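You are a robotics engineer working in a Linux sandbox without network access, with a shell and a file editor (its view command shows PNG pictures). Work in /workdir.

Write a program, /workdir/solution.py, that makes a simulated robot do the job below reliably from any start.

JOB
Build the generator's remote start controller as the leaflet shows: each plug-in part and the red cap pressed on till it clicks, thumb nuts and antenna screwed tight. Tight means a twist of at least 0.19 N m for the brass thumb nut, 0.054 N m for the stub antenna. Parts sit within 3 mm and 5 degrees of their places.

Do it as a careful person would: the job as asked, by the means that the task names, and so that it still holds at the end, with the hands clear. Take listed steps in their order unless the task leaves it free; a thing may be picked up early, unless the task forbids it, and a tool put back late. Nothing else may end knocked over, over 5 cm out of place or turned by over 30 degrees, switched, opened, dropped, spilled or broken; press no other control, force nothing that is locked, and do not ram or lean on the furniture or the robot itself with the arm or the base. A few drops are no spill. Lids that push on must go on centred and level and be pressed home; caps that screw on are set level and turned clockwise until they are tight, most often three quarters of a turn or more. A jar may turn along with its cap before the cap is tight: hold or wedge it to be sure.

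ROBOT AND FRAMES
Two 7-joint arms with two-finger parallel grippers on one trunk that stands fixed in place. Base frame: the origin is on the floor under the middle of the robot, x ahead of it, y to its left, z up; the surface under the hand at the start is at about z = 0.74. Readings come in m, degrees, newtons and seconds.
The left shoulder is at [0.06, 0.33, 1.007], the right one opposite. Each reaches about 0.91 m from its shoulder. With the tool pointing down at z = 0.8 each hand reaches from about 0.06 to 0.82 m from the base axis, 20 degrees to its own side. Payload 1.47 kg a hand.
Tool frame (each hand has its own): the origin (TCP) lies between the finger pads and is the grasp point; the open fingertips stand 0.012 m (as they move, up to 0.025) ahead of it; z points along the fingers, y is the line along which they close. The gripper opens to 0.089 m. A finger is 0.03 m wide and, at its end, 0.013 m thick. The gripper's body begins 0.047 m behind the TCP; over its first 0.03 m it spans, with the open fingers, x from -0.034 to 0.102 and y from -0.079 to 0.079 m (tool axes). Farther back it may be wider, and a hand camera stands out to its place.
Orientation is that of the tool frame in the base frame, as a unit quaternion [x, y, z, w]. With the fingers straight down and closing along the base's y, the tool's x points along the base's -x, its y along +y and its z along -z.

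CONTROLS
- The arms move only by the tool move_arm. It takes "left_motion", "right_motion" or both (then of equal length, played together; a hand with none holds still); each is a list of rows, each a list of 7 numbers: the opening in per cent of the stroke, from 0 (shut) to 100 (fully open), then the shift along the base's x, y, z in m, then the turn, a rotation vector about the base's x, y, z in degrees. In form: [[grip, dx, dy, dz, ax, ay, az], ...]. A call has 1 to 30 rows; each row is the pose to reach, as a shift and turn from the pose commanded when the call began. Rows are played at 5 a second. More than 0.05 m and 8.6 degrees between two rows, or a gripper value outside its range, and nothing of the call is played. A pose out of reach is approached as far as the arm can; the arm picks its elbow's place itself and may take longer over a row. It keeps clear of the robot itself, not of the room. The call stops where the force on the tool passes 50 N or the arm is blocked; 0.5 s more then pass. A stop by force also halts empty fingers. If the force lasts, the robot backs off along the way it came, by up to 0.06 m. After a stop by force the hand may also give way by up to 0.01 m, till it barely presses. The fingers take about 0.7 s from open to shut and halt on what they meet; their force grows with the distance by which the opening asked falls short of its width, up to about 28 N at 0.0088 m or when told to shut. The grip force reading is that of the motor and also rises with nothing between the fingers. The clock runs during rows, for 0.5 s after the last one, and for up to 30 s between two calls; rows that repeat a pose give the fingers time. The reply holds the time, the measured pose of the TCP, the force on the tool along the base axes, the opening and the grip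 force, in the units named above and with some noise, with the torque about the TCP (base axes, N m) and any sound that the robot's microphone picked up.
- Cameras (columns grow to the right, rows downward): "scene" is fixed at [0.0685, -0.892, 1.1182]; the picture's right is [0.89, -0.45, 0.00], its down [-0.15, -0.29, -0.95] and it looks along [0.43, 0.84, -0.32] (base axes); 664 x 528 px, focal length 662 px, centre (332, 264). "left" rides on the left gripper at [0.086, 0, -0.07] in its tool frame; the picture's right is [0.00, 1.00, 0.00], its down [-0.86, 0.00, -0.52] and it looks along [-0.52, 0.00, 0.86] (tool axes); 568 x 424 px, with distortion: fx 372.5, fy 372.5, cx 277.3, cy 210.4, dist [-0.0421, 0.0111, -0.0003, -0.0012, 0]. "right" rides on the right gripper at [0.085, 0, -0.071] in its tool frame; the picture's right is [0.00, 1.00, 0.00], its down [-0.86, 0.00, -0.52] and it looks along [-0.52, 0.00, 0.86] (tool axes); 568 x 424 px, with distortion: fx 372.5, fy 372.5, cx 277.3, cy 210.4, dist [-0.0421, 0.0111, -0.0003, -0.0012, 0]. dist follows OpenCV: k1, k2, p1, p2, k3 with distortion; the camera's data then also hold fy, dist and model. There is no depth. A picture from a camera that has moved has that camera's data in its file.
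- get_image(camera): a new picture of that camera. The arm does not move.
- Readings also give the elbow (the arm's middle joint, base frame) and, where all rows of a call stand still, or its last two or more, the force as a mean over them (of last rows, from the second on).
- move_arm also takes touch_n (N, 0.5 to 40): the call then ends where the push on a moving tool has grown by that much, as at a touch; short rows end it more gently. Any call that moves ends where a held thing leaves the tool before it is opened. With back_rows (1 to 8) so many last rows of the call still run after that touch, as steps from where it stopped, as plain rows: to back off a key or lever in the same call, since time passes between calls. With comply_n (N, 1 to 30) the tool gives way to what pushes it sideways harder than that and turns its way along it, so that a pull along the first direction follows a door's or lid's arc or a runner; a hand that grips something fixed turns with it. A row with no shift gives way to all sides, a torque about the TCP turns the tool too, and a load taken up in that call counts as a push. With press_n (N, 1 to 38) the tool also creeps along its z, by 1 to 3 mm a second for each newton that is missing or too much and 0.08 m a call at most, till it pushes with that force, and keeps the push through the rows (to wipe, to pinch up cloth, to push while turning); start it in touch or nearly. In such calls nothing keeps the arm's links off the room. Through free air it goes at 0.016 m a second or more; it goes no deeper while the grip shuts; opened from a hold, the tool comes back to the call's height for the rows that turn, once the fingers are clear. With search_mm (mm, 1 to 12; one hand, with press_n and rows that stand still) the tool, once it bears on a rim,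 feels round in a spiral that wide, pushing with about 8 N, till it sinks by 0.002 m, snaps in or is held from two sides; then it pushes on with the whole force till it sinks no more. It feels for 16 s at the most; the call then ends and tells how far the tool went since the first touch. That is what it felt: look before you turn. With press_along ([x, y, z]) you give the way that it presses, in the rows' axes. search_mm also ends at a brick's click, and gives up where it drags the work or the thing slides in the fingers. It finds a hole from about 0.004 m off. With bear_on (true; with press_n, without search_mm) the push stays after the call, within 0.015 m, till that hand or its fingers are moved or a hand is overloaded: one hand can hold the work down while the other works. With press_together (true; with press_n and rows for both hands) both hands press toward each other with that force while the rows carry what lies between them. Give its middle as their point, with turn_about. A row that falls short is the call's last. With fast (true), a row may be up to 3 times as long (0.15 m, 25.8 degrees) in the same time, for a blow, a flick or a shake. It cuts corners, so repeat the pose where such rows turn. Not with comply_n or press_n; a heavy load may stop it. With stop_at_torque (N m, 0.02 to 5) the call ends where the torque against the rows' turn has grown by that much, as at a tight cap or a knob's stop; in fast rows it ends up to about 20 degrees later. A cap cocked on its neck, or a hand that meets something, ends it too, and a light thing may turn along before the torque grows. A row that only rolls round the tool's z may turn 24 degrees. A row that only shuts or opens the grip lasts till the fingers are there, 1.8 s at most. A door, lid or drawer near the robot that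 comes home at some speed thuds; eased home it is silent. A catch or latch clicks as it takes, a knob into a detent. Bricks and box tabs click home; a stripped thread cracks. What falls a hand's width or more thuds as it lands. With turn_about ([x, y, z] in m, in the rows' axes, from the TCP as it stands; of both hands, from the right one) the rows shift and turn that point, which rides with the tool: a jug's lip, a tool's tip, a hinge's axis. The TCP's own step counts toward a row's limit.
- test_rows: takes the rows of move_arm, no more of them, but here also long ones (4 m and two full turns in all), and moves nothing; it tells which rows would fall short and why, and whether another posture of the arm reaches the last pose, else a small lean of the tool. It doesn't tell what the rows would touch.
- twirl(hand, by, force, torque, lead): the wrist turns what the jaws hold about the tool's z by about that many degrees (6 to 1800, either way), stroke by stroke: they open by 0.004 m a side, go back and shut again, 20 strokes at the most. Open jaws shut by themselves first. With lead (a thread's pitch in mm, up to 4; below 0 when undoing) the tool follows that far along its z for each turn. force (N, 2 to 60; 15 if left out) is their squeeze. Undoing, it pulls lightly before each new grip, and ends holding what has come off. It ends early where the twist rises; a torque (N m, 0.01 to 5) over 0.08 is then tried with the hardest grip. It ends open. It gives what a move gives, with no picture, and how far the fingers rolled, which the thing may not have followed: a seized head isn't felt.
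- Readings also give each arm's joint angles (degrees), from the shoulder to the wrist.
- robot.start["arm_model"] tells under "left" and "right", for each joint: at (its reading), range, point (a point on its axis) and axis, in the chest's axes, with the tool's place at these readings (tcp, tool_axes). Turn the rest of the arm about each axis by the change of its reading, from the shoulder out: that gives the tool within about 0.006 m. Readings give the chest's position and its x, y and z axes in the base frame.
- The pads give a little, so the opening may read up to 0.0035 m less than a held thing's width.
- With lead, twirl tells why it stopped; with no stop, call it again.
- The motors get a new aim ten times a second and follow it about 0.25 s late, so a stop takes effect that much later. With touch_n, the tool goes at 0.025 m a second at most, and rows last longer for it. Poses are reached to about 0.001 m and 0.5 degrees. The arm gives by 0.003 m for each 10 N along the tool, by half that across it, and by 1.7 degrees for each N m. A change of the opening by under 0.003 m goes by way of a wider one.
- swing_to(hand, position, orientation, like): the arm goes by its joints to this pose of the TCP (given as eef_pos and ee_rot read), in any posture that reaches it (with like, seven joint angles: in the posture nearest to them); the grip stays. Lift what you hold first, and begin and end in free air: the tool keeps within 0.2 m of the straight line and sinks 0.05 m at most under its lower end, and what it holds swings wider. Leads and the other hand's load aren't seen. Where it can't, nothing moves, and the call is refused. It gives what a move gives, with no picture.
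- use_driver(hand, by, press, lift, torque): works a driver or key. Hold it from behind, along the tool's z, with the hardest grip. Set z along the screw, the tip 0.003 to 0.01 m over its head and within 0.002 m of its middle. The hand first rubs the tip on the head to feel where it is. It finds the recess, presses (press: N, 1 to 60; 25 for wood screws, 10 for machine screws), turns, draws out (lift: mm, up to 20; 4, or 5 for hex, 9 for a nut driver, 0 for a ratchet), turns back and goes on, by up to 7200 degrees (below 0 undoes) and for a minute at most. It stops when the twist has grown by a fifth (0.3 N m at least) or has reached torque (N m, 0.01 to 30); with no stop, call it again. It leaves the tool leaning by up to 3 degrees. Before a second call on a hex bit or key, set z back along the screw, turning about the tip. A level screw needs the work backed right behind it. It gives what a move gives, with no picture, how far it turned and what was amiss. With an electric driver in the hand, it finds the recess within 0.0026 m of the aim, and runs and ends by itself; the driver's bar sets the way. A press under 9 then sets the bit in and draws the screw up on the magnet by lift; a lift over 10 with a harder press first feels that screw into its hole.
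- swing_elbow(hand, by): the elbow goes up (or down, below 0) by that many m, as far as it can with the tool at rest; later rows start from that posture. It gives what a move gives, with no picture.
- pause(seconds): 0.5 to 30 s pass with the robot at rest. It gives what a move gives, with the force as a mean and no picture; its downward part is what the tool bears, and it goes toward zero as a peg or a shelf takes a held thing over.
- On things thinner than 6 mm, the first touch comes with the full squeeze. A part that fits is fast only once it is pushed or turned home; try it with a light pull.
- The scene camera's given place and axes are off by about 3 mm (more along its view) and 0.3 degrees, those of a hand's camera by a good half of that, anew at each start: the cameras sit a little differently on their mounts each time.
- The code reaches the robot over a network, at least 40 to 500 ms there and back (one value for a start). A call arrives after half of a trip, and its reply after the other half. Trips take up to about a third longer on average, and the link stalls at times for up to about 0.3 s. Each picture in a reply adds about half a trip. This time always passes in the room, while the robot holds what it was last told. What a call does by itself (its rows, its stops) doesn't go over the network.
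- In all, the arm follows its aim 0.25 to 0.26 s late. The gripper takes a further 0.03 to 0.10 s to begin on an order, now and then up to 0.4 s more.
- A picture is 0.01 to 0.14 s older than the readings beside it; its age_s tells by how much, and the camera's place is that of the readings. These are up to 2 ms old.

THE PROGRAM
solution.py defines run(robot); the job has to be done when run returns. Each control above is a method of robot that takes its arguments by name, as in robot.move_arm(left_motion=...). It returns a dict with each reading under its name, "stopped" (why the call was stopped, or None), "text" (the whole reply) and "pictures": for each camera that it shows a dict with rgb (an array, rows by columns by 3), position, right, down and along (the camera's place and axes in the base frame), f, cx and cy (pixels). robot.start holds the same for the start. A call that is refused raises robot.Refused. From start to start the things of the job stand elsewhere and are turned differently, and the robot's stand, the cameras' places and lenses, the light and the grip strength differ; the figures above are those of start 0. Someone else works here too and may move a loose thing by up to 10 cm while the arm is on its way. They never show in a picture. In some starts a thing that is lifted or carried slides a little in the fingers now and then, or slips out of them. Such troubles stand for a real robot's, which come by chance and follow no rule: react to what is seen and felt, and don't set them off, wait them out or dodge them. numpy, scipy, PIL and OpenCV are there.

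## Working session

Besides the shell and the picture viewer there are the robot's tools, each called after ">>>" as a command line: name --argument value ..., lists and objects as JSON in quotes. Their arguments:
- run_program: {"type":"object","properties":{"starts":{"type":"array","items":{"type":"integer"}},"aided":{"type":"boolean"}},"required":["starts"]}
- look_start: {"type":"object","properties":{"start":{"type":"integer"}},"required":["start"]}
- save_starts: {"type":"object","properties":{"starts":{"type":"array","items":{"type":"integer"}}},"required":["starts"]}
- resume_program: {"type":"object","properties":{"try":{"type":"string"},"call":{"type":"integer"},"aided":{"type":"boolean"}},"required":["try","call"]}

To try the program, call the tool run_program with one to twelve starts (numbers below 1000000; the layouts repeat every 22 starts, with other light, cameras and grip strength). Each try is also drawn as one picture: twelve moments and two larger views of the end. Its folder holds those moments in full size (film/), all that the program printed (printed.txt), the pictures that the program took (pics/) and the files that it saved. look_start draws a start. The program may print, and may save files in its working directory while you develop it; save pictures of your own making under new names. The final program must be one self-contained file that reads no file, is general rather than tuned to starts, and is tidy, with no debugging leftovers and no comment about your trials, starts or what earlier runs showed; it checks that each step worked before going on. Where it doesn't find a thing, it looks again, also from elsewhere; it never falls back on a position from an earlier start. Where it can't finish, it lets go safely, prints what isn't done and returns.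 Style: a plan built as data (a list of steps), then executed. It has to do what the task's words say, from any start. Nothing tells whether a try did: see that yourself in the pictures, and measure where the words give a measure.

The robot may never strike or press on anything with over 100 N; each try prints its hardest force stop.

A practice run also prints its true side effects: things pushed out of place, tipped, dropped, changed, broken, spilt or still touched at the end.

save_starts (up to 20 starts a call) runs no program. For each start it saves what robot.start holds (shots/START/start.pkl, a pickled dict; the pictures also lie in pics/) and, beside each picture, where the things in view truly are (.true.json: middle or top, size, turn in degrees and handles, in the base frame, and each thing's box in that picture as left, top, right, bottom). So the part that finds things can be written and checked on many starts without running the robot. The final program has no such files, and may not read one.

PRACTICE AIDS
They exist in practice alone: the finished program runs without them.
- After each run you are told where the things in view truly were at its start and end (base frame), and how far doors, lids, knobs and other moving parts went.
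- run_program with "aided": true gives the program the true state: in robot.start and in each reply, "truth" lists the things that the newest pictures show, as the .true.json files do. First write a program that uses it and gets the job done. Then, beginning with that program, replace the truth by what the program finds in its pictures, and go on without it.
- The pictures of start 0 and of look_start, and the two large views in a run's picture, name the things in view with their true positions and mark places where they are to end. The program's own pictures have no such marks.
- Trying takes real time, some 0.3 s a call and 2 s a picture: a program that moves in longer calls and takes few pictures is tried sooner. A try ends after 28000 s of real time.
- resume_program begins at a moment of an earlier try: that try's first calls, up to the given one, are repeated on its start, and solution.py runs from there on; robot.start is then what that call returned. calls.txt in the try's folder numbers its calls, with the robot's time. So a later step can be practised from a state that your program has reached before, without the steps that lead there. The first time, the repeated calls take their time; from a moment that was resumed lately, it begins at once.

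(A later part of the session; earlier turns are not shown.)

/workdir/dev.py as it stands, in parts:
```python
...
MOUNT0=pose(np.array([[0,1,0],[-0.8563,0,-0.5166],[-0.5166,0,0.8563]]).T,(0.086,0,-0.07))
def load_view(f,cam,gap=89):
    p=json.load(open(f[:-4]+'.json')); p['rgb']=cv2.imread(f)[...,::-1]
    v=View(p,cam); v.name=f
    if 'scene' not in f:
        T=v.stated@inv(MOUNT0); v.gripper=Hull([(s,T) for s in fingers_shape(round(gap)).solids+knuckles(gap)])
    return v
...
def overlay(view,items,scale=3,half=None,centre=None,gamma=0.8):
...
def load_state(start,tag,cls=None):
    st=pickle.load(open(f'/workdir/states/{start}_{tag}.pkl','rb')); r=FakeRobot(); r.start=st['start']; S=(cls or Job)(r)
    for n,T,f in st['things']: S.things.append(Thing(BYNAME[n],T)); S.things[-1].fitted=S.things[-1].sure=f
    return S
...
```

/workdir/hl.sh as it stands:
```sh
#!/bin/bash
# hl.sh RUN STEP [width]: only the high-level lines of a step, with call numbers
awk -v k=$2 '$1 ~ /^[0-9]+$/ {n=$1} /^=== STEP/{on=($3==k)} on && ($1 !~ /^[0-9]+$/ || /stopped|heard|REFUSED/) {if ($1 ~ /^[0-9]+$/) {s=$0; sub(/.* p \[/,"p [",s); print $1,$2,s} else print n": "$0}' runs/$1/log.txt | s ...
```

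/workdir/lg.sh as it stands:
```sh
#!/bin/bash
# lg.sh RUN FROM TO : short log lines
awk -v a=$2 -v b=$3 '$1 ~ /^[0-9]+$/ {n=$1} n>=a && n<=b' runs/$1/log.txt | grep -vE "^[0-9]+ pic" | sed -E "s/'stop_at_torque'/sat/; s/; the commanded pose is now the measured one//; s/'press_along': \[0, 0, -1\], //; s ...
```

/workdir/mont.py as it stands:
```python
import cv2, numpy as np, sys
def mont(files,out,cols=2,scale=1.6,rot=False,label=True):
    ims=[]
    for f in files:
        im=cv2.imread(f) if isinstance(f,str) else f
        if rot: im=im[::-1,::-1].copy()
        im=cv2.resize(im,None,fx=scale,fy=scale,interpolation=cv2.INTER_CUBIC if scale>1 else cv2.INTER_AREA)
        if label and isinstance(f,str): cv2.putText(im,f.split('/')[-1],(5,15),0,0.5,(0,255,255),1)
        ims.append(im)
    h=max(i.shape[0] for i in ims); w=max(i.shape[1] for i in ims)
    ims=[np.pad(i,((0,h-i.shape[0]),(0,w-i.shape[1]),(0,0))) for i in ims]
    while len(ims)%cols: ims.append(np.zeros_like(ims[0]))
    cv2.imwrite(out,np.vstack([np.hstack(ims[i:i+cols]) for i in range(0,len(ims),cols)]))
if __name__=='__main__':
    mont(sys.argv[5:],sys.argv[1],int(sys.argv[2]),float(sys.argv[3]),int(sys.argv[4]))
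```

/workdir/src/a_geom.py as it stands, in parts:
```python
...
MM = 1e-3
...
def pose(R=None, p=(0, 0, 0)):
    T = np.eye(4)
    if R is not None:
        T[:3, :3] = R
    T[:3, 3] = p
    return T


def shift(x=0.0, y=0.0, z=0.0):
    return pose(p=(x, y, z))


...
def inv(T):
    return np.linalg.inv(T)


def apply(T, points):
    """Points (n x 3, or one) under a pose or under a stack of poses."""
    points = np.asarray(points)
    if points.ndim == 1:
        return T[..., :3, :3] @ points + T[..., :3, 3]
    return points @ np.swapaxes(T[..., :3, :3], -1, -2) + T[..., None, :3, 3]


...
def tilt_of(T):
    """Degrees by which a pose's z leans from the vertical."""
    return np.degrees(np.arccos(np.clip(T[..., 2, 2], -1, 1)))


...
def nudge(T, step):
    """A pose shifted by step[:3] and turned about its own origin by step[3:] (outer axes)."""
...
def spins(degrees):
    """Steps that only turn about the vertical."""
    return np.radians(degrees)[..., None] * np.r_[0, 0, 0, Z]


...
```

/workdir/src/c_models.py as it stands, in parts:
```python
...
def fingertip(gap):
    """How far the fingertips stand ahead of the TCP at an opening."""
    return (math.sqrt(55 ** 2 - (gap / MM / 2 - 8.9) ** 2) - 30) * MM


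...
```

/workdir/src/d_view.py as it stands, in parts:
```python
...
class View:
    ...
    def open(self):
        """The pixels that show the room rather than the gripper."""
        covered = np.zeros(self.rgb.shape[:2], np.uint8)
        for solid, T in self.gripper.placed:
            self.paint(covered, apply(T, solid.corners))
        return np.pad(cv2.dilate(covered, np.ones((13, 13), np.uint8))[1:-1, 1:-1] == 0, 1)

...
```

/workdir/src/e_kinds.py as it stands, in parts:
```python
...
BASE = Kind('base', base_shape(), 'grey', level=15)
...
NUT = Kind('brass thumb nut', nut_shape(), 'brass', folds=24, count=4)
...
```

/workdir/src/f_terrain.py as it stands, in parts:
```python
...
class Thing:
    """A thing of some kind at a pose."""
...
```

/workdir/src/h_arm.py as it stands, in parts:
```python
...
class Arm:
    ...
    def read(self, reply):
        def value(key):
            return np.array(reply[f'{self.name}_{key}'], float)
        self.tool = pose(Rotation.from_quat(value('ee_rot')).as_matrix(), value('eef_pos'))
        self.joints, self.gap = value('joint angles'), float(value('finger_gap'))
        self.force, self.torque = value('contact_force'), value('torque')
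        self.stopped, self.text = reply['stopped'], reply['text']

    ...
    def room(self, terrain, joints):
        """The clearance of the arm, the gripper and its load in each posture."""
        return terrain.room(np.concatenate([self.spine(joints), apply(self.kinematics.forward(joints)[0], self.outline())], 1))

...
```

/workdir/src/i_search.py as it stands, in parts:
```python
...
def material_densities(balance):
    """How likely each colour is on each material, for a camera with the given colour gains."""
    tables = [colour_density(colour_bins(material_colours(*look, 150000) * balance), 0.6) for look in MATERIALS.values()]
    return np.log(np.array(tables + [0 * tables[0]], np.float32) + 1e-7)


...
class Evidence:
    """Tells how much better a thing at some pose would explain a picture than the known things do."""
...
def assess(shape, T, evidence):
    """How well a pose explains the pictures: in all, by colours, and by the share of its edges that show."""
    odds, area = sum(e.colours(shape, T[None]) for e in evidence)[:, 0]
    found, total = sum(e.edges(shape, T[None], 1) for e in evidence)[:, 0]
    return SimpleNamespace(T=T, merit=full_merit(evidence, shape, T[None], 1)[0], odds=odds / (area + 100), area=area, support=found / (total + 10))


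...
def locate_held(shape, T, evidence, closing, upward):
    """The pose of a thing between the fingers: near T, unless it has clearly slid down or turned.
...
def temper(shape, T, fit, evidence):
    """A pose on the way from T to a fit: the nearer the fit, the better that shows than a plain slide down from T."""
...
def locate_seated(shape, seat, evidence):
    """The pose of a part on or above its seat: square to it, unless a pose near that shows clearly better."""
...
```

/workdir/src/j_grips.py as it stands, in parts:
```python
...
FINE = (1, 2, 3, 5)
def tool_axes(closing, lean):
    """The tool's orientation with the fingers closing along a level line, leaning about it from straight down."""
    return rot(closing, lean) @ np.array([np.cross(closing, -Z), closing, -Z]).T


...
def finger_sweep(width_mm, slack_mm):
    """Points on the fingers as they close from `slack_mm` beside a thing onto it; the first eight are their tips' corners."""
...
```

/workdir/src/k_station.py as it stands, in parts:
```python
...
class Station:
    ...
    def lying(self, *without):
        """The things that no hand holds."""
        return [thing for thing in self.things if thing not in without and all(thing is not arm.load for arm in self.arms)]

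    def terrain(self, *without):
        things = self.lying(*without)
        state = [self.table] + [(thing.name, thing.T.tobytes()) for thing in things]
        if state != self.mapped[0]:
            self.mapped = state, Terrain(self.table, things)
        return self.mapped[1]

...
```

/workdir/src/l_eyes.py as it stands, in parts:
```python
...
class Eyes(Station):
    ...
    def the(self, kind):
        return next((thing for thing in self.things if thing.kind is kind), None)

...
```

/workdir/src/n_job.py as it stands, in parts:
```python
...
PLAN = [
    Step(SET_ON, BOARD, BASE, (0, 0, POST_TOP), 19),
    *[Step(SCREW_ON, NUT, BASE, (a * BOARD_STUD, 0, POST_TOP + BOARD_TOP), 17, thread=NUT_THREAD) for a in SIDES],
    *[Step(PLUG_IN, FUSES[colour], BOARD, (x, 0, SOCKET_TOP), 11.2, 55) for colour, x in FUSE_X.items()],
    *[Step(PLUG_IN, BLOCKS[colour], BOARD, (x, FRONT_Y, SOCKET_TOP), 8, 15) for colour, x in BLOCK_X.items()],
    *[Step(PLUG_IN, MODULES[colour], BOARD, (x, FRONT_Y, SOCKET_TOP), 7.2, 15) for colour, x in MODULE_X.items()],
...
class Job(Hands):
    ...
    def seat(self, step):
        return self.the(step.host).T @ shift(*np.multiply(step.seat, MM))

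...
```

View /workdir/v/a.jpg

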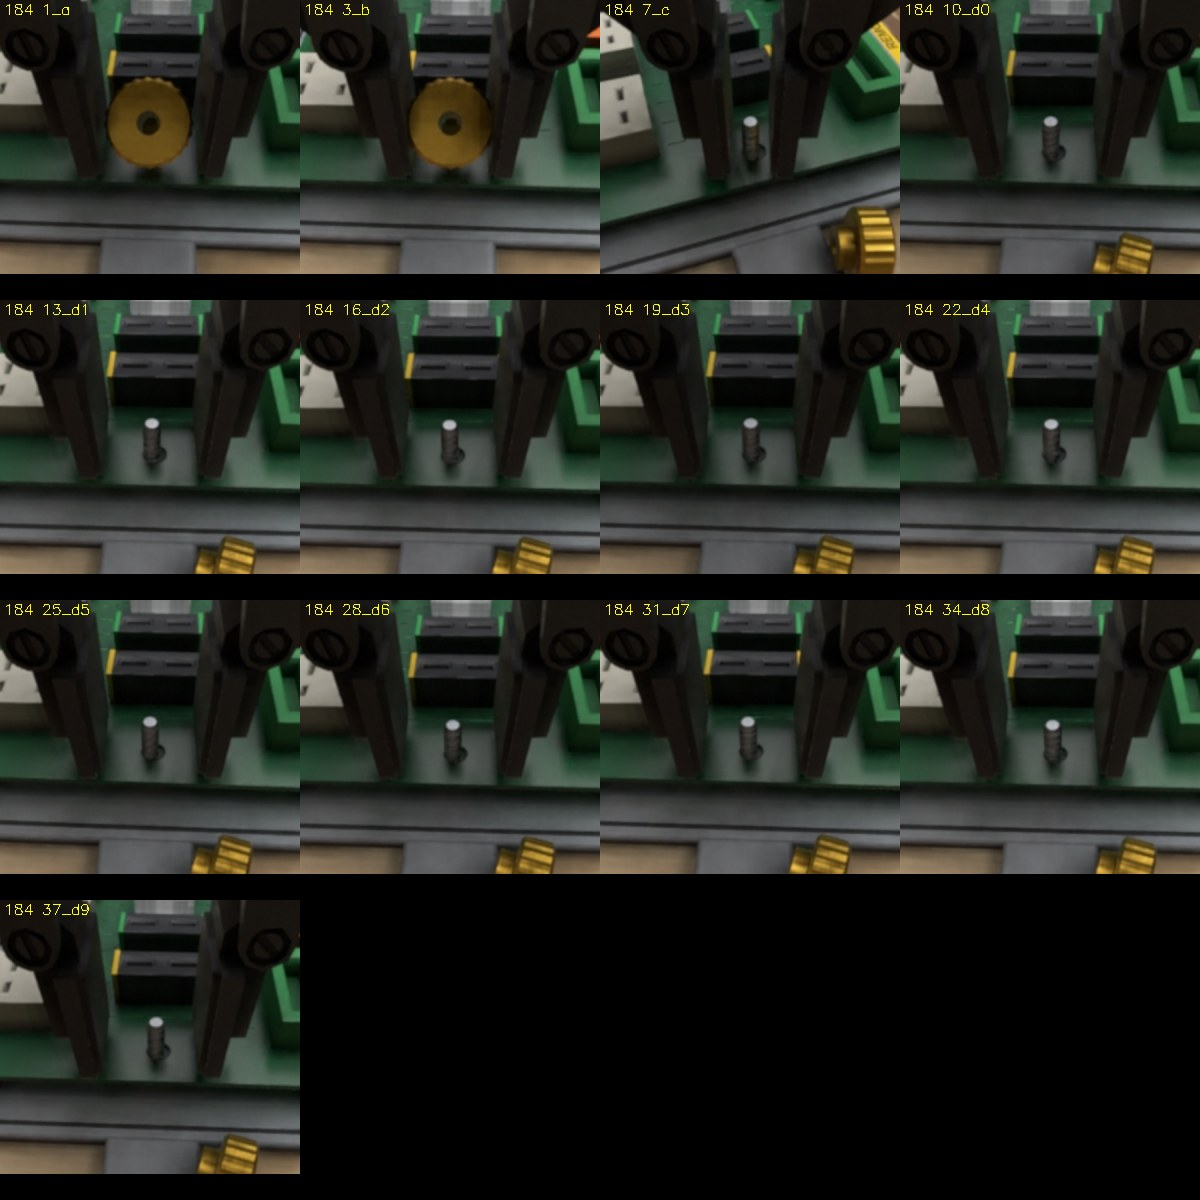

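```bash
cd /workdir; ls runs/032_start184/pics | head -8; cat t43.py; cat dev.py | head -60
```

```text
292_left.json
292_left.png
294_left.json
294_left.png
298_left.json
298_left.png
301_left.json
301_left.png
from dev import *
def ctx(run,start,tag,a,b):
    st=pickle.load(open(f'/workdir/states/{start}_{tag}.pkl','rb')); S=load_state(start,tag); cams={}
    for arm,(fix,bal,room,*_) in zip(S.arms,st['arms']):
        arm.camera.fix,arm.camera.balance,arm.camera.room=fix,bal,room; arm.camera.materials=material_densities(bal); cams[arm.name]=arm.camera
    gaps={};g={'l':89,'r':89}
    for l in open(f'runs/{run}/log.txt'):
        w=l.split()
        if w and w[0].isdigit():
            m=re.search(r' g (-?[\d.]+)',l)
            if m: g[w[2]]=float(m[1])
            elif w[1]=='pic': gaps[int(w[0])]=g[w[2]]
    fs=list(zip(sorted(gaps),sorted([f for f in glob.glob(f'/workdir/runs/{run}/pics/*.png') if '/000_' not in f],key=lambda f:int(os.path.basename(f).split('_')[0]))))
    return S,[load_view(f,cams[f[:-4].split('_')[-1]],gaps.get(n,89)) for n,f in fs if a<=n<=b]
if __name__=='__main__':
    run,tag,a,b,name=sys.argv[1:6]; S,V=ctx(run,int(run.split('start')[1]),tag,int(a),int(b)); k=BYNAME[name]; c=np.array(eval(sys.argv[6]))*MM
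    S.things.remove(min([t for t in S.things if t.kind is k and not t.fitted],key=lambda t:np.linalg.norm(t.centre-np.array(eval(sys.argv[7] if len(sys.argv)>7 else sys.argv[6]))*MM)))
    import dev; lp=locate_part
    def spy(kind,point,ev,terrain,others,thorough=True):
        f=lp(kind,point,ev,terrain,others,thorough)
        if np.linalg.norm(point-c)<0.04: print('pt',(point*1e3).round(),thorough,len(ev),(apply(f.T,kind.shape.middle)*1e3).round(),round(float(tilt_of(f.T))),'odds %.2f sup %.2f area %.0f merit %.0f'%(f.odds,f.support,f.area,f.merit))
        return f
    dev.locate_part=spy
    found=find_parts([k],V,0.74,S.things,np.linalg.norm(GRID[...,:2]-c[:2],axis=2)<0.16); print(len(V),[(t.centre*1e3).round() for t in found])
    cv2.imwrite('v/a.jpg',np.hstack([overlay(v,[(t.shape,t.T) for t in found] or [(k.shape,shift(0,0,-5))],3,50,c) for v in V[:4]]))
import json,glob,pickle,time,sys,os
os.environ['OMP_NUM_THREADS']=os.environ['OPENBLAS_NUM_THREADS']='1'
for _f in sorted(glob.glob('/workdir/src/[a-y]_*.py')): exec(compile(open(_f).read(),_f,'exec'))
cv2.setNumThreads(1)
from mont import mont
np.set_printoptions(precision=3,suppress=True,linewidth=170)
MOUNT0=pose(np.array([[0,1,0],[-0.8563,0,-0.5166],[-0.5166,0,0.8563]]).T,(0.086,0,-0.07))
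def load_view(f,cam,gap=89):
    p=json.load(open(f[:-4]+'.json')); p['rgb']=cv2.imread(f)[...,::-1]
    v=View(p,cam); v.name=f
    if 'scene' not in f:
        T=v.stated@inv(MOUNT0); v.gripper=Hull([(s,T) for s in fingers_shape(round(gap)).solids+knuckles(gap)])
    return v
def load_run(d,start=False):
    cams={h:Camera() for h in('left','right')}
    return [load_view(f,cams[f[:-4].split('_')[-1]]) for f in sorted(glob.glob(d+'/pics/*.png')) if 'scene' not in f and (start or '/000_' not in f)],cams
def truth(st):
    th={}
    for c in ['scene','left','right']:
        for t in json.load(open(f'/workdir/shots/{st%22}/pics/000_{c}.true.json'))['things']: th[(t['name'],tuple(t['centre']))]=t
    return list(th.values())
def showfix(c): return step_between(np.eye(4),c.fix)*np.r_[[1000]*3,[57.3]*3]
def ortho(view,T,xr,yr,z=0,res=0.25,grid=10):
    xs=np.arange(xr[0],xr[1],res); ys=np.arange(yr[1],yr[0],-res)
    P=np.stack(np.broadcast_arrays(xs[None],ys[:,None],z),-1)*MM
    uv=view.project(apply(T,P.reshape(-1,3))).reshape(len(ys),len(xs),2)
    im=cv2.remap(view.rgb,uv.astype(np.float32),None,cv2.INTER_CUBIC)[...,::-1].copy()
    if grid:
        for x in range(int(np.ceil(xr[0]/grid))*grid,xr[1],grid):
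            u=int((x-xr[0])/res)
            for y in range(int(np.ceil(yr[0]/grid))*grid,yr[1],grid):
                cv2.drawMarker(im,(u,int((yr[1]-y)/res)),(255,0,255),cv2.MARKER_CROSS,4)
                if x==0: cv2.putText(im,str(y),(2,int((yr[1]-y)/res)+4),0,0.35,(0,255,255))
            cv2.putText(im,str(x),(u-8,10),0,0.35,(0,255,255))
    return im
def overlay(view,items,scale=3,half=None,centre=None,gamma=0.8):
    im=view.rgb[...,::-1]; o=np.zeros(2)
    if half:
        c=view.project(apply(items[0][1],items[0][0].middle) if centre is None else centre); o=np.round(c-half)
        im=cv2.warpAffine(np.ascontiguousarray(im),np.array([[1,0,-o[0]],[0,1,-o[1]]]),(2*half,2*half))
    im=cv2.resize(im,None,fx=scale,fy=scale,interpolation=cv2.INTER_CUBIC)
    im=(255*(im/255.)**gamma).astype('uint8')
    for k,(s,T) in enumerate(items):
        seen=s.edges_seen(apply(inv(T),view.eye))
        P=s.edges.points[seen]; d=s.edges.spans[seen]*0.3
        ok=apply(inv(view.place)@T,P)[:,2]>0.02
        a=(view.project(apply(T,P-d))-o+0.5)*scale-0.5; b=(view.project(apply(T,P+d))-o+0.5)*scale-0.5
        for p,q in zip(a[ok],b[ok]):
            if np.abs(p).max()<5000 and np.abs(q).max()<5000: cv2.line(im,tuple((p*16).astype(int)),tuple((q*16).astype(int)),(255,255,0) if k==0 else (255,0,255),1,cv2.LINE_AA,4)
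    return np.ascontiguousarray(im[::-1,::-1])
def sdir(st): return (glob.glob(f'/workdir/runs/009_start{st}')+glob.glob(f'/workdir/runs/010_start{st}'))[0]
def survey(st):
    d=sdir(st); cams={h:Camera() for h in('left','right')}
    V={h:[load_view(f,cams[h]) for f in sorted(glob.glob(d+f'/pics/*{h}.png'))] for h in cams}
    data=pickle.load(open(d+'/data.pkl','rb'))
    th={(t['name'],tuple(t['centre'])):t for n,ts in data['truths'] for t in ts}
    for t in truth(st): th[(t['name'],tuple(t['centre']))]=t
    return V,cams,list(th.values())
BYNAME={k.name:k for k in [BASE,TRAY,PEG_BOARD,LEAFLET,BOARD,COVER,*PARTS]}
def scene(st):
```

```bash
cd /workdir; sed -n 60,120p dev.py; cat > t51.py <<'E'
from dev import *
start,tag=184,'s0'
st=pickle.load(open(f'/workdir/states/{start}_{tag}.pkl','rb')); S=load_state(start,tag)
for arm,(fix,bal,room,*_) in zip(S.arms,st['arms']):
    arm.camera.fix,arm.camera.balance,arm.camera.room=fix,bal,room; arm.camera.materials=material_densities(bal)
v=load_view('runs/032_start184/pics/294_left.png',S.left.camera,24)
tool=v.stated@inv(MOUNT0)
goal=S.the(BASE).T@shift(*np.multiply(PLAN[1].seat,MM))
ims=[]
for T in (shift(0,0.0038,0.003)@goal,shift(0,0,0.006)@goal):
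    e=Evidence(v,S.lying(),True)
    f=locate_held(NUT.shape,T,e,tool[:3,1],Z); t=temper(NUT.shape,T,f,e); p=assess(NUT.shape,T,[e])
    print('held',tilt_of(f.T),(f.T[:3,3]-goal[:3,3])*1e3,f.odds,f.support,'tempered',tilt_of(t),'plain',p.odds,p.support)
    g=locate_seated(NUT.shape,goal,[e]); print('seated',tilt_of(g.T),(g.T[:3,3]-goal[:3,3])*1e3,g.odds,g.support)
    ims+=[overlay(v,[(NUT.shape,f.T)],3,55),overlay(v,[(NUT.shape,g.T)],3,55)]
cv2.imwrite('v/a.jpg',np.hstack(ims))
E
python3 t51.py
```

```text
def scene(st):
    C=pickle.load(open('/workdir/cal.pkl','rb'))
    V,cams,th=survey(st)
    for h in cams: cams[h].fix,cams[h].balance=C[st][h][1:]; learn_colours(cams[h],V[h])
    things=[Thing(BYNAME[n],T) for n,T in C[st]['things']]
    return V,cams,th,things
def load_dump(f):
    d=pickle.load(open(f,'rb')); cams=[]
    for fix,bal in d['cams']:
        c=Camera(); c.fix,c.balance=fix,bal; cams.append(c)
    views=[]
    for p in d['views']:
        S=p['stated']; rgb=cv2.imdecode(p['png'],1)
        pic=dict(rgb=rgb,position=S[:3,3],right=S[:3,0],down=S[:3,1],along=S[:3,2],f=np.ravel(p['f'])[0],fy=np.ravel(p['f'])[-1],cx=p['centre'][0],cy=p['centre'][1],dist=p['dist'])
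        sol=[]
        for dd,T in p['gripper']:
            s=Solid.__new__(Solid); s.__dict__.update(dd); sol.append((s,T))
        views.append(View(pic,cams[p['cam']],Hull(sol)))
    d['views']=views; d['cams']=cams
    th=[]
    for n,T,fit in d['things']: t=Thing(BYNAME[n],T); t.fitted=t.sure=fit; th.append(t)
    d['things']=th; d['kind']=BYNAME[d['name']]
    for c in cams:
        vs=[v for v in views if v.camera is c]
        if vs: learn_colours(c,vs)
    return d
class FakeRobot:
    class Refused(Exception): pass
def load_state(start,tag,cls=None):
    st=pickle.load(open(f'/workdir/states/{start}_{tag}.pkl','rb')); r=FakeRobot(); r.start=st['start']; S=(cls or Job)(r)
    for n,T,f in st['things']: S.things.append(Thing(BYNAME[n],T)); S.things[-1].fitted=S.things[-1].sure=f
    return S
def load_survey(run,start):
    st=pickle.load(open(f'/workdir/states/{start}_s-1.pkl','rb')); S=load_state(start,'s-1'); cams={}
    for a,(fix,bal,room,*_) in zip(S.arms,st['arms']):
        a.camera.fix,a.camera.balance,a.camera.room=fix,bal,room; a.camera.materials=material_densities(bal); cams[a.name]=a.camera
    fs=[f for f in sorted(glob.glob(f'/workdir/runs/{run}/pics/*.png')) if 'scene' not in f and int(os.path.basename(f).split('_')[0])<=st['n']]
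    return S,[load_view(f,cams[f[:-4].split('_')[-1]]) for f in fs]
held 1.231477945938444 [-0.229  4.062  2.817] 2.4060037 0.12809716 tempered 0.2462945182279622 plain 2.470643 0.0752762
seated 3.078324659199975e-06 [0.  0.  4.5] 3.0093408 0.17701097
held 31.80790331937219 [-0.01  -1.568  7.924] 3.2096384 0.45989788 tempered 20.75853671062527 plain 2.8023891 0.12912643
seated 3.078324659199975e-06 [0.  0.  4.5] 3.0093408 0.17701097
```

View /workdir/v/a.jpg

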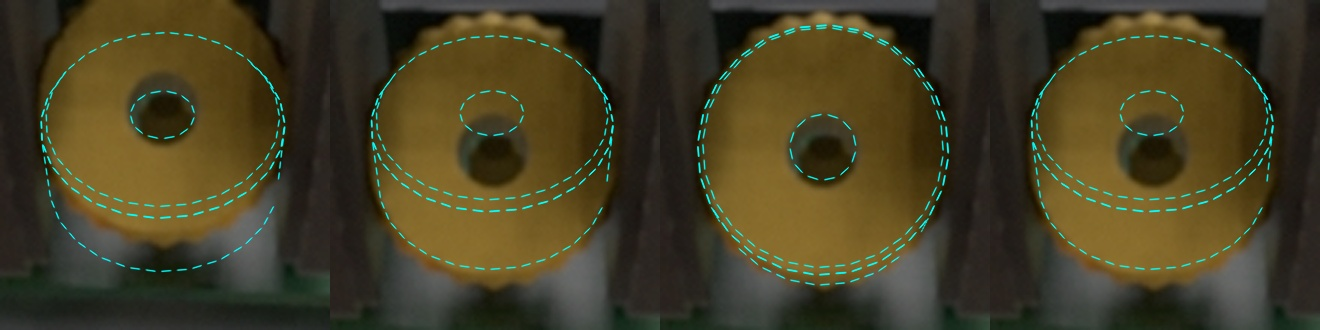

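```bash
cd /workdir; for s in 176 177 178 179 180 181 182 184 185; do ./hl.sh 030_start$s 19 | grep -E "HEIGHT|twirl" | sed -E 's/p \[.*\] g/g/; s/stopped.*rose to the torque asked for/ROSE/' | awk '{printf "%s | ", $0}' | cut -c1-330; echo; done; grep -h twirl runs/030_*/log.txt | sed -E 's/.* g ([0-9.]+) .*/\1/' | awk '{print int($1)}' | sort -n | uniq -c | tr '\n' ' '
cat > t52.py <<'E'
from dev import *
S=load_state(177,'s1')
import inspect
src=open('/workdir/src/n_job.py').read()
for k in (1,2,16,17):
  S=load_state(177,'s%d'%(k-1)); step=PLAN[k]; goal=S.seat(step); th=Thing(NUT,goal); arm=S.left; terrain=S.terrain(); width=25
  first = pose(tool_axes(Y, 0), goal[:3, 3] + (fingertip(0.025) + 0.005) * Z)
  yaws=np.arange(0,360,2); tools=nudge(first,spins(yaws)); room=terrain.room(apply(tools, finger_sweep(width, 2)), 3, FINE)
  print(k,[(int(y),round(r*1e3)) for y,r in zip(yaws,room) if r>0 and y%4==0 and y<200])
E
python3 t52.py; grep -n FINE src/j_grips.py | head -2
```

```text
1013: HEIGHT 2.1 off [ 0.2 -0.7] | 1013: HEIGHT 2.1 off [ 0.2 -0.7] | 1028 twirl g 14.8 0.1 fingers rolled: 344.0 strokes: 5 ROSE | 1031 twirl g 14.8 0.1 fingers rolled: 2.0 strokes: 2 ROSE | 1034 twirl g 14.8 0.1 fingers rolled: 2.0 strokes: 2 ROSE | 1037 twirl g 14.8 0.1 fingers rolled: 1.0 strokes: 2 ROSE | 

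990: HEIGHT 7.1 off [-0.5 -0.1] | 992: HEIGHT 2.2 off [-0.6 -1.3] | 1005 twirl g 15.0 0 fingers rolled: 344.0 strokes: 5 ROSE | 1008 twirl g 15.0 0 fingers rolled: 2.0 strokes: 2 ROSE | 1011 twirl g 15.0 0.1 fingers rolled: 2.0 strokes: 2 ROSE | 1014 twirl g 15.0 0 fingers rolled: 2.0 strokes: 2 ROSE | 

1085: HEIGHT 2.5 off [0.1 0.6] | 1085: HEIGHT 2.5 off [0.1 0.6] | 1100 twirl g 14.5 0.2 fingers rolled: 334.0 strokes: 5 ROSE | 1103 twirl g 14.5 0 fingers rolled: 0 strokes: 2 ROSE | 1106 twirl g 14.5 0.2 fingers rolled: 19.0 strokes: 2 ROSE | 1109 twirl g 14.5 0.1 fingers rolled: 19.0 strokes: 2 ROSE | 

1135: HEIGHT 2.4 off [1.6 0.5] | 1135: HEIGHT 2.4 off [1.6 0.5] | 1148 twirl g 14.8 0.1 fingers rolled: 339.0 strokes: 4 ROSE | 1151 twirl g 14.8 0 fingers rolled: 2.0 strokes: 2 ROSE | 1154 twirl g 14.8 0 fingers rolled: 2.0 strokes: 2 ROSE | 1157 twirl g 14.8 0.1 fingers rolled: 2.0 strokes: 2 ROSE | 

966: HEIGHT 2.3 off [0.2 0.1] | 966: HEIGHT 2.3 off [0.2 0.1] | 979 twirl g 14.8 0 fingers rolled: 339.0 strokes: 4 ROSE | 982 twirl g 14.8 0 fingers rolled: 0 strokes: 2 ROSE | 985 twirl g 14.8 0.1 fingers rolled: 1.0 strokes: 2 ROSE | 988 twirl g 14.8 0 fingers rolled: 16.0 strokes: 2 ROSE | 

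1167: HEIGHT 2.3 off [ 0.5 -0.1] | 1167: HEIGHT 2.3 off [ 0.5 -0.1] | 1180 twirl g 14.9 0 fingers rolled: 339.0 strokes: 4 ROSE | 1183 twirl g 14.9 0 fingers rolled: 2.0 strokes: 2 ROSE | 1186 twirl g 14.9 0.2 fingers rolled: 2.0 strokes: 2 ROSE | 1189 twirl g 14.9 0 fingers rolled: 2.0 strokes: 2 ROSE | 

1311: HEIGHT 2.2 off [ 0.7 -0.1] | 1311: HEIGHT 2.2 off [ 0.7 -0.1] | 1326 twirl g 14.6 0.1 fingers rolled: 334.0 strokes: 5 ROSE | 1329 twirl g 14.6 0 fingers rolled: 1.0 strokes: 2 ROSE | 1332 twirl g 14.6 0 fingers rolled: 2.0 strokes: 2 ROSE | 1335 twirl g 14.6 0.1 fingers rolled: 1.0 strokes: 2 ROSE | 

1506: HEIGHT 2.7 off [-0.4 -0.6] | 1506: HEIGHT 2.7 off [-0.4 -0.6] | 1519 twirl g 14.8 0.1 fingers rolled: 406.0 strokes: 5 ROSE | 1522 twirl g 14.8 0 fingers rolled: 2.0 strokes: 2 ROSE | 

1211: HEIGHT 2.6 off [-0.6 -0.5] | 1211: HEIGHT 2.6 off [-0.6 -0.5] | 1224 twirl g 14.9 0.1 hardest press of base trunk or arm so far: 54 N stops so far: 1 fingers rolled: 334.0 strokes: 5 stopped: th | 1227 twirl g 14.9 0.1 hardest press of base trunk or arm so far: 54 N stops so far: 1 fingers rolled: 2.0 strokes: 2 stopped: t

     10 12      32 14      11 15       2 16      81 37     121 38       4 39 1 [(76, 1), (80, 3), (84, 3), (88, 3), (92, 3), (96, 2), (100, 2), (104, 1)]
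2 [(68, 1), (72, 1), (76, 1), (80, 1), (84, 2), (88, 3), (92, 3), (96, 3), (100, 3), (104, 3), (108, 2), (112, 1)]
16 [(0, 5), (4, 5), (8, 5), (12, 3), (16, 3), (20, 3), (24, 3), (28, 3), (32, 3), (36, 3), (40, 3), (44, 3), (48, 5), (52, 5), (56, 5), (60, 5), (64, 5), (68, 5), (72, 5), (76, 5), (80, 5), (84, 5), (88, 5), (92, 5), (96, 5), (100, 5), (104, 5), (108, 5), (112, 5), (116, 5), (120, 5), (124, 5), (128, 5), (132, 5), (136, 3), (140, 3), (144, 3), (148, 3), (152, 3), (156, 3), (160, 3), (164, 3), (168, 3), (172, 5), (176, 5), (180, 5), (184, 5), (188, 5), (192, 3), (196, 3)]
17 [(0, 5), (4, 3), (8, 3), (12, 3), (16, 2), (20, 2), (24, 1), (28, 1), (32, 1), (36, 1), (40, 2), (44, 2), (48, 3), (52, 3), (56, 5), (60, 5), (64, 5), (68, 5), (72, 5), (76, 5), (80, 5), (84, 5), (88, 5), (92, 5), (96, 5), (100, 5), (104, 5), (108, 5), (112, 5), (116, 5), (120, 5), (124, 5), (128, 3), (132, 3), (136, 2), (140, 2), (144, 1), (148, 1), (152, 1), (156, 1), (160, 2), (164, 2), (168, 3), (172, 3), (176, 3), (180, 5), (184, 3), (188, 3), (192, 3), (196, 2)]
7:FINE = (1, 2, 3, 5)
89:            room[chosen] = terrain.room(apply(tools[chosen], points), 3, FINE)
```

```bash
cd /workdir; grep -l "hardest press" runs/0*/log.txt; n=$(grep -m1 "hardest press" runs/030_start185/log.txt | cut -d' ' -f1); echo $n; ./lg.sh 030_start185 $((n-10)) $((n+4)) 330 | sed 's/hardest press of base trunk or arm so far/HARD/'
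```

```text
runs/030_start185/log.txt
855
845 mv r 2213.6 {n: 1 to: [38 -0.2 0.6 0.8 0.1 0.3 0.1]} p [499.4 -589.1 790.5] F [-0.5 -0.9 0.1] T [0.03 -0.03 0.03] g 34.1 0.1
846 mv r 2214.6 {n: 1 to: [38 0 0.1 0.9 0 -0.2 -0.4]} p [499.2 -589.2 792.8] F [-0.6 0.2 0.4] T [0.03 -0.01 -0.02] g 34.1 0.1
847 mv r 2216.4 {touch_n: 5 n: 5 to: [38 0.2 0.2 -21.4 0.1 0.3 0.1]} p [498.5 -588.5 771.2] F [0.6 -0.4 -0.8] T [0.01 -0.04 -0.01] g 34.1 0.0
848 mv r 2217.6 {n: 1 to: [0 0 0 0 0 0 0.0]} p [498.5 -588.4 771.5] F [0.2 -0.3 -0.4] T [-0.01 0.01 0.0] g 21.3 27.7
849 mv r 2219.5 {touch_n: 15 n: 1 to: [0 0 0 30 0 0 0.0]} p [498.9 -588.6 800.7] F [-0.1 -0.2 -0.2] T [0 0.01 0.0] g 21.3 27.4
850 mv r 2220.6 {n: 1 to: [0 0 0 4.0 0 0 0.0]} p [499.2 -587.5 804.4] F [0.3 -0.3 -0.2] T [0 0.01 -0.01] g 21.3 27.8
851 mv r 2225.1 {n: 19 to: [0 -34.1 396.5 46.2 18.4 -59.3 91.9]} p [464.8 -193.2 853.3] F [0.2 0.6 -0.3] T [-0.01 0.02 0.02] g 21.3 27.7
852 mv r 2229.7 {n: 19 to: [0 -33.6 399.8 -51.1 43.3 -56.8 73.2]} p [430.8 207.8 799.7] F [0.6 -0.6 -0.6] T [0 0.02 -0.02] g 21.3 27.8
853 mv r 2230.7 {n: 1 to: [0 0.4 -1.2 2.5 -0.1 0.2 0.6]} p [430.2 206.9 802.8] F [-0.1 -0.3 -1.0] T [0.01 0.03 -0.03] g 21.3 27.8
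GLIDE True True 1 [15.0 59.0 35.0 82.0 37.0 56.0 -118.0] [-6.0 88.0 75.0 83.0 -24.0 52.0 -85.0]
HOLD [-0.3 0.4 0 0.6 -0.9 0.2] 555 1.1 0.43 TRUTH d [0.8 0 -1.0] tilt 1/0 yaw -139/-139
855 mv r 2234.9 {touch_n: 2 n: 17 to: [0 0.1 -0.3 -40.3 0.7 0.4 -0.7]} p [436.4 210.8 794.9] F [0.4 -0.1 -0.9] T [0.01 -0.04 0.0] g 21.3 28.1 the right forearm leant on something up to 54 N HARD: 54 N stops so far: 1 STOP13: the arm was blocked (forearm on something outside)
RELEASE cube relay [426.02 224.74 775.53 2.05 0.2 -139.73]
856 mv r 2236.1 {n: 1 to: [31 0 0 0 0 0 0.0]} p [436.7 211.1 794.9] F [0.3 0.1 -0.8] T [0.04 0 0.0] g 27.2 0.1 the right forearm leant on something up to 6 N HARD: 54 N stops so far: 1
857 mv r 2237.4 {n: 3 to: [31 0 0 45.0 0 0 0.0]} p [436.2 209.6 840.4] F [0.5 -0.5 0.0] T [0.01 0.02 0.03] g 27.2 0 the right forearm leant on something up to 6 N HARD: 54 N stops so far: 1
858 mv r 2238.7 {n: 1 to: [31 0 0 12.0 0 0 0.0]} p [435.8 209.7 851.4] F [0.8 0 -0.2] T [-0.02 0.04 0.04] g 27.2 0 HARD: 54 N stops so far: 1
859 swing r 2243.2  p [309.5 -550.4 1039.7] F [-0.4 0 0.0] T [-0.01 -0.02 -0.02] g 27.2 0.1 HARD: 54 N stops so far: 1
```

```bash
cd /workdir; cat src/g_kin.py; ./hl.sh 030_start185 14 200 | head -30; ls runs/030_start185/film; grep -h "^GLIDE True True" runs/030*/log.txt | cut -c1-140 | head -70
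```

```text
# ---------------------------------------------------------------- arm kinematics

class Kinematics:
    """One arm's forward and inverse kinematics, for many poses at once (joints in degrees)."""

    def __init__(self, model, chest):
        self.zero = np.array(model['at'], float)
        self.limits = np.array(model['range'], float)
        self.points = apply(chest, np.array(model['point'], float))
        self.axes = unit(np.array(model['axis'], float)) @ chest[:3, :3].T
        tool_axes = Rotation.from_matrix(np.array(model['tool_axes'], float).T).as_matrix()
        self.tool = chest @ pose(tool_axes, model['tcp'])
        self.shoulder = self.points[0]
        self.cross = np.array([np.cross(np.eye(3), a) for a in self.axes])

    def forward(self, joints):
        """Tool poses, and the points and directions of the joints' axes."""
        angles = np.radians(joints - self.zero)
        T = np.tile(np.eye(4), (len(joints), 1, 1))
        points, axes = np.empty((2, len(joints), 7, 3))
        for i, K in enumerate(self.cross):
            points[:, i] = apply(T, self.points[i])
            axes[:, i] = T[:, :3, :3] @ self.axes[i]
            a = angles[:, i, None, None]
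            link = np.tile(np.eye(4), (len(joints), 1, 1))
            link[:, :3, :3] += np.sin(a) * K + (1 - np.cos(a)) * (K @ K)
            link[:, :3, 3] = self.points[i] - link[:, :3, :3] @ self.points[i]
            T = T @ link
        return T @ self.tool, points, axes

    def seeds(self, targets):
        """Elbow-up postures that point the arm at the targets."""
        wrist = targets[:, :3, 3] - 0.25 * targets[:, :3, 2] - self.shoulder
        joints = np.tile([0.0, 30, 0, 100, 0, 50, 0], (len(targets), 1))
        joints[:, 0] = np.degrees(np.arctan2(wrist[:, 1], wrist[:, 0])) * np.sign(self.axes[0, 2])
        T, _, axes = self.forward(joints)
        sine = np.einsum('ni,ni->n', np.cross(T[:, :3, 1], targets[:, :3, 1]), axes[:, 6])
        cosine = np.einsum('ni,ni->n', T[:, :3, 1], targets[:, :3, 1])
        joints[:, 6] = np.degrees(np.arctan2(sine, cosine))
        return joints

    def inverse(self, targets, start=None, rounds=40):
        """Postures for a stack of tool poses, and whether each pose is reached."""
        joints = self.seeds(targets) if start is None else np.array(np.broadcast_to(start, (len(targets), 7)), float)
        low, high = self.limits[:, 0] + 6, self.limits[:, 1] - 6
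        low[[1, 3]] = -45, 36
        weight = np.array([1, 1, 0.5, 1, 1, 1, 1.0])
        for k in range(rounds):
            T, points, axes = self.forward(joints)
            spin = Rotation.from_matrix(targets[:, :3, :3] @ T[:, :3, :3].transpose(0, 2, 1)).as_rotvec()
            error = np.hstack([targets[:, :3, 3] - T[:, :3, 3], 0.25 * spin])
            J = np.concatenate([np.cross(axes, T[:, None, :3, 3] - points), 0.25 * axes], 2).transpose(0, 2, 1) * weight
            pull = np.zeros_like(joints)
            if start is None and k < rounds - 10:
                pull[:, 2] = 0.5 * np.radians(35 - joints[:, 2])
            error_left = error - np.einsum('nij,nj->ni', J, pull)
            gram = J @ J.transpose(0, 2, 1) + 2e-4 * np.eye(6)
            step = (pull + np.einsum('nji,nj->ni', J, np.linalg.solve(gram, error_left[..., None])[..., 0])) * weight
            step *= np.minimum(1, 0.4 / np.maximum(np.abs(step).max(1, keepdims=True), 1e-9))
            joints += np.degrees(step)
            joints[:, :6] = np.clip(joints[:, :6], low[:6], high[:6])
        if start is None:
            joints[:, 6] = (joints[:, 6] + 180) % 360 - 180
        return joints, (np.linalg.norm(error, axis=1) < 1e-3) & (np.abs(joints[:, 6]) < high[6])

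834: === STEP 14 cube relay cpu 405 wall 2884
841: INSPECT cube relay at [500 -581.0 754.0] tilt 90 moved 0.8 support 0.58 cpu 7 TRUTH d [-0.2 0.8 0.0] tilt 90/90 yaw -3/-2
841: TAKE cube relay right tilt 30 60 firm 1.47 slack 0.006 width 0.022 goal [420 220 748.0] 0
843: THERE True 686 3.6 0.35 TRUTH d [-0.2 0.8 0.0] tilt 90/90 yaw -3/-2
853: GLIDE True True 1 [15.0 59.0 35.0 82.0 37.0 56.0 -118.0] [-6.0 88.0 75.0 83.0 -24.0 52.0 -85.0]
854: HOLD [-0.3 0.4 0 0.6 -0.9 0.2] 555 1.1 0.43 TRUTH d [0.8 0 -1.0] tilt 1/0 yaw -139/-139
855 move_ p [436.4 210.8 794.9] F [0.4 -0.1 -0.9] g 21.3 28.1 the right forearm leant on something up to 54 N hardest press of base trunk or arm so far: 54 N stops so far: 1 STOP13: the arm was blocke
855: RELEASE cube relay [426.02 224.74 775.53 2.05 0.2 -139.73]
865: INSPECT cube relay at [423.0 274.0 754.0] tilt 88.6 moved 44.4 support 0.59 cpu 4 TRUTH d [0.9 0.3 0.4] tilt 89/90 yaw -154/-154
865: TAKE cube relay left tilt 29 60 firm 1.47 slack 0.006 width 0.022 goal [420 220 748.0] 0
868: THERE True 686 2.9 0.56 TRUTH d [0.9 0.3 0.4] tilt 89/90 yaw -154/-154
877: HOLD [-1.0 -0.1 0.7 0.4 -1.4 -0.1] 618 0.8 0.36 TRUTH d [1.4 0.3 -1.8] tilt 1/1 yaw -60/-59
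878 move_ p [434.7 228.8 767.7] F [0.7 0.2 0.4] g 21.4 27.4 hardest press of base trunk or arm so far: 54 N stops so far: 1 STOP17: TOUCH; 
878: RELEASE cube relay [419.38 219.92 746.75 0.42 -0.3 -59.78]
888: INSPECT cube relay at [420 220 760.0] tilt 0 moved 1.3 support 0.65 cpu 4 TRUTH d [0.7 0 -0.0] tilt 0/0 yaw -60/-59
888: TAKE cube relay right tilt 5 5 firm 1.52 slack 0.006 width 0.022 goal [540.95 -166.43 784.2] 0
892: THERE True 686 1.6 0.44 TRUTH d [0.7 0 -0.0] tilt 0/0 yaw -60/-59
902: HOLD [-0.2 0.2 0 0 0.5 0.2] 788 1.2 0.29 TRUTH d [-0.4 -0.6 -0.9] tilt 0/0 yaw -91/-91
904 move_ p [540.5 -165.9 825.2] F [0.1 0.7 -0.7] g 21.8 27.9 hardest press of base trunk or arm so far: 54 N stops so far: 1 STOP4: TOUCH; 
904: HEIGHT 7.2 off [0.9 0.3]
906 swing p [541.1 -166.3 820.2] F [0.4 0.5 0.0] g 21.8 27.9 heard: snap hardest press of base trunk or arm so far: 54 N stops so far: 1
906: HEIGHT 2.2 off [0.9 0.2]
906: HEIGHT 2.2 off [0.9 0.2]
906: RELEASE cube relay [541.83 -166.21 786.39 -0.45 1.1 -89.83]
908: SAVED s14 call 908
00_0s.png
01_68s.png
02_134s.png
03_292s.png
04_463s.png
05_758s.png
06_1126s.png
07_1406s.png
08_1743s.png
09_2262s.png
10_2784s.png
11_3389s.png
GLIDE True True 0 [4.0, 25.0, 35.0, 117.0, 23.0, 27.0, 105.0] [-25.0, 48.0, 67.0, 116.0, -35.0, 29.0, 145.0]
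GLIDE True True 1 [-10.0, 6.0, 35.0, 121.0, 3.0, 62.0, -141.0] [-52.0, 41.0, 89.0, 118.0, -34.0, 72.0, -112.0]
GLIDE True True 1 [6.0, 28.0, 35.0, 114.0, 19.0, 26.0, 110.0] [-21.0, 49.0, 66.0, 112.0, -36.0, 30.0, 148.0]
GLIDE True True 1 [-14.0, 23.0, 35.0, 127.0, 73.0, 41.0, 46.0] [-50.0, 55.0, 73.0, 133.0, 11.0, 16.0, 86.0]
GLIDE True True 0 [9.0, 38.0, 36.0, 93.0, -18.0, 49.0, 138.0] [38.0, 33.0, -0.0, 93.0, 11.0, 48.0, 121.0]
GLIDE True True 2 [9.0, 37.0, 36.0, 92.0, -24.0, 59.0, -129.0] [-13.0, 61.0, 75.0, 89.0, -60.0, 78.0, -111.0]
GLIDE True True 1 [-11.0, 4.0, 35.0, 123.0, 7.0, 60.0, -129.0] [-56.0, 37.0, 90.0, 121.0, -30.0, 67.0, -101.0]
GLIDE True True 0 [-21.0, 11.0, 35.0, 132.0, 46.0, 40.0, 67.0] [-66.0, 46.0, 79.0, 134.0, -20.0, 31.0, 114.0]
GLIDE True True 1 [-47.0, -2.0, 46.0, 156.0, 11.0, 10.0, -13.0] [-99.0, 8.0, 92.0, 155.0, -27.0, 12.0, 15.0]
GLIDE True True 1 [-4.0, 26.0, 36.0, 108.0, -19.0, 52.0, -139.0] [-31.0, 56.0, 78.0, 104.0, -58.0, 73.0, -116.0]
GLIDE True True 2 [-7.0, 18.0, 36.0, 122.0, -16.0, 44.0, -50.0] [-40.0, 49.0, 78.0, 117.0, -55.0, 64.0, -24.0]
GLIDE True True 1 [-14.0, 21.0, 35.0, 120.0, 28.0, 36.0, 87.0] [-48.0, 51.0, 74.0, 119.0, -33.0, 38.0, 129.0]
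GLIDE True True 1 [-13.0, 23.0, 36.0, 116.0, -19.0, 47.0, -56.0] [-41.0, 49.0, 74.0, 112.0, -53.0, 64.0, -34.0]
GLIDE True True 1 [-3.0, 14.0, 35.0, 114.0, -10.0, 55.0, -128.0] [-38.0, 42.0, 82.0, 111.0, -45.0, 68.0, -105.0]
GLIDE True True 1 [1.0, 22.0, 35.0, 121.0, 40.0, 27.0, 87.0] [-31.0, 43.0, 66.0, 123.0, -17.0, 22.0, 127.0]
GLIDE True True 1 [-36.0, 11.0, 36.0, 133.0, -30.0, 46.0, 128.0] [9.0, 9.0, -10.0, 134.0, -19.0, 43.0, 121.0]
GLIDE True True 1 [-20.0, 18.0, 35.0, 129.0, 64.0, 44.0, 51.0] [-60.0, 53.0, 76.0, 135.0, -3.0, 22.0, 97.0]
GLIDE True True 1 [4.0, 17.0, 36.0, 120.0, -13.0, 47.0, 139.0] [41.0, 14.0, -3.0, 121.0, 1.0, 46.0, 128.0]
GLIDE True True 1 [-3.0, 9.0, 36.0, 130.0, -2.0, 40.0, -57.0] [-39.0, 26.0, 74.0, 128.0, -30.0, 45.0, -36.0]
GLIDE True True 546 [24.0, 48.0, 36.0, 77.0, -29.0, 63.0, -27.0] [-52.0, 9.0, 41.0, 141.0, -10.0, 32.0, -54.0]
GLIDE True True 2 [-48.0, 18.0, 37.0, 128.0, -18.0, 39.0, 142.0] [-6.0, 14.0, -5.0, 129.0, 2.0, 36.0, 128.0]
GLIDE True True 1 [11.0, 33.0, 35.0, 109.0, 24.0, 22.0, 107.0] [-13.0, 52.0, 62.0, 108.0, -35.0, 24.0, 148.0]
GLIDE True True 210 [35.0, 63.0, 35.0, 55.0, -57.0, 120.0, 152.0] [1.0, 38.0, 29.0, 93.0, -32.0, 94.0, 79.0]
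GLIDE True True 1 [3.0, 15.0, 36.0, 122.0, -12.0, 46.0, -44.0] [-30.0, 38.0, 74.0, 120.0, -44.0, 58.0, -22.0]
GLIDE True True 1 [15.0, 43.0, 36.0, 81.0, -26.0, 64.0, -125.0] [-2.0, 63.0, 71.0, 78.0, -59.0, 79.0, -111.0]
GLIDE True True 1 [-67.0, 29.0, 36.0, 130.0, 70.0, 47.0, -146.0] [-108.0, 76.0, 70.0, 135.0, -23.0, 22.0, -82.0]
GLIDE True True 10 [9.0, 37.0, 36.0, 92.0, -24.0, 59.0, -128.0] [-6.0, 45.0, 56.0, 92.0, -40.0, 65.0, -118.0]
GLIDE True True 1 [-54.0, 37.0, 36.0, 105.0, 5.0, 75.0, 39.0] [-21.0, 32.0, -3.0, 104.0, 25.0, 80.0, 24.0]
GLIDE True True 1 [4.0, 26.0, 35.0, 94.0, -16.0, 65.0, -121.0] [-22.0, 60.0, 86.0, 90.0, -60.0, 87.0, -98.0]
GLIDE True True 267 [-48.0, 18.0, 37.0, 128.0, -17.0, 39.0, -139.0] [-17.0, 26.0, 39.0, 120.0, -24.0, 42.0, -68.0]
GLIDE True True 2 [-69.0, 25.0, 36.0, 118.0, -21.0, 44.0, 120.0] [-12.0, 22.0, -24.0, 118.0, 14.0, 43.0, 95.0]
GLIDE True True 217 [-19.0, 30.0, 36.0, 113.0, 8.0, 60.0, -130.0] [-24.0, 51.0, 48.0, 90.0, -34.0, 42.0, -34.0]
GLIDE True True 1 [-13.0, 23.0, 35.0, 119.0, 36.0, 35.0, 80.0] [-49.0, 57.0, 75.0, 119.0, -36.0, 35.0, 130.0]
GLIDE True True 1 [1.0, 23.0, 36.0, 112.0, -18.0, 50.0, -133.0] [-27.0, 49.0, 75.0, 109.0, -53.0, 66.0, -112.0]
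GLIDE True True 1 [-23.0, 53.0, 36.0, 89.0, 15.0, 87.0, -135.0] [-44.0, 80.0, 72.0, 88.0, -20.0, 89.0, -110.0]
GLIDE True True 1 [2.0, 17.0, 30.0, 140.0, 82.0, -20.0, -64.0] [50.0, 12.0, -30.0, 152.0, 11.0, -12.0, 6.0]
GLIDE True True 1 [-15.0, 22.0, 35.0, 100.0, -14.0, 62.0, 85.0] [18.0, 19.0, -3.0, 100.0, 1.0, 62.0, 75.0]
GLIDE True True 2 [-4.0, 18.0, 35.0, 125.0, 33.0, 30.0, 91.0] [30.0, 15.0, -0.0, 123.0, 47.0, 36.0, 82.0]
GLIDE True True 1 [-7.0, 6.0, 36.0, 132.0, -5.0, 43.0, -57.0] [-44.0, 19.0, 74.0, 131.0, -26.0, 47.0, -42.0]
GLIDE True True 2 [-4.0, 26.0, 36.0, 107.0, -19.0, 53.0, -139.0] [-32.0, 58.0, 80.0, 103.0, -60.0, 74.0, -115.0]
GLIDE True True 2 [-8.0, 29.0, 36.0, 101.0, -14.0, 64.0, -148.0] [-32.0, 54.0, 74.0, 98.0, -46.0, 78.0, -127.0]
GLIDE True True 1 [-57.0, 26.0, 36.0, 117.0, 3.0, 65.0, -143.0] [-87.0, 54.0, 72.0, 115.0, -30.0, 73.0, -117.0]
GLIDE True True 1 [-53.0, 8.0, 37.0, 139.0, -8.0, 35.0, -130.0] [-97.0, 45.0, 83.0, 135.0, -58.0, 56.0, -95.0]
GLIDE True True 1 [-75.0, 37.0, 36.0, 118.0, 32.0, 68.0, -141.0] [-103.0, 64.0, 66.0, 120.0, -5.0, 61.0, -113.0]
GLIDE True True 1 [-74.0, 13.0, 37.0, 132.0, -13.0, 38.0, 113.0] [-26.0, 11.0, -10.0, 132.0, 3.0, 37.0, 101.0]
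GLIDE True True 2 [-9.0, 4.0, 36.0, 134.0, -4.0, 43.0, -60.0] [-56.0, 40.0, 88.0, 131.0, -49.0, 58.0, -27.0]
GLIDE True True 0 [-13.0, 1.0, 36.0, 137.0, -1.0, 42.0, -65.0] [-59.0, 8.0, 82.0, 137.0, -12.0, 43.0, -58.0]
GLIDE True True 1 [15.0, 59.0, 35.0, 82.0, 37.0, 56.0, -118.0] [-6.0, 88.0, 75.0, 83.0, -24.0, 52.0, -85.0]
```

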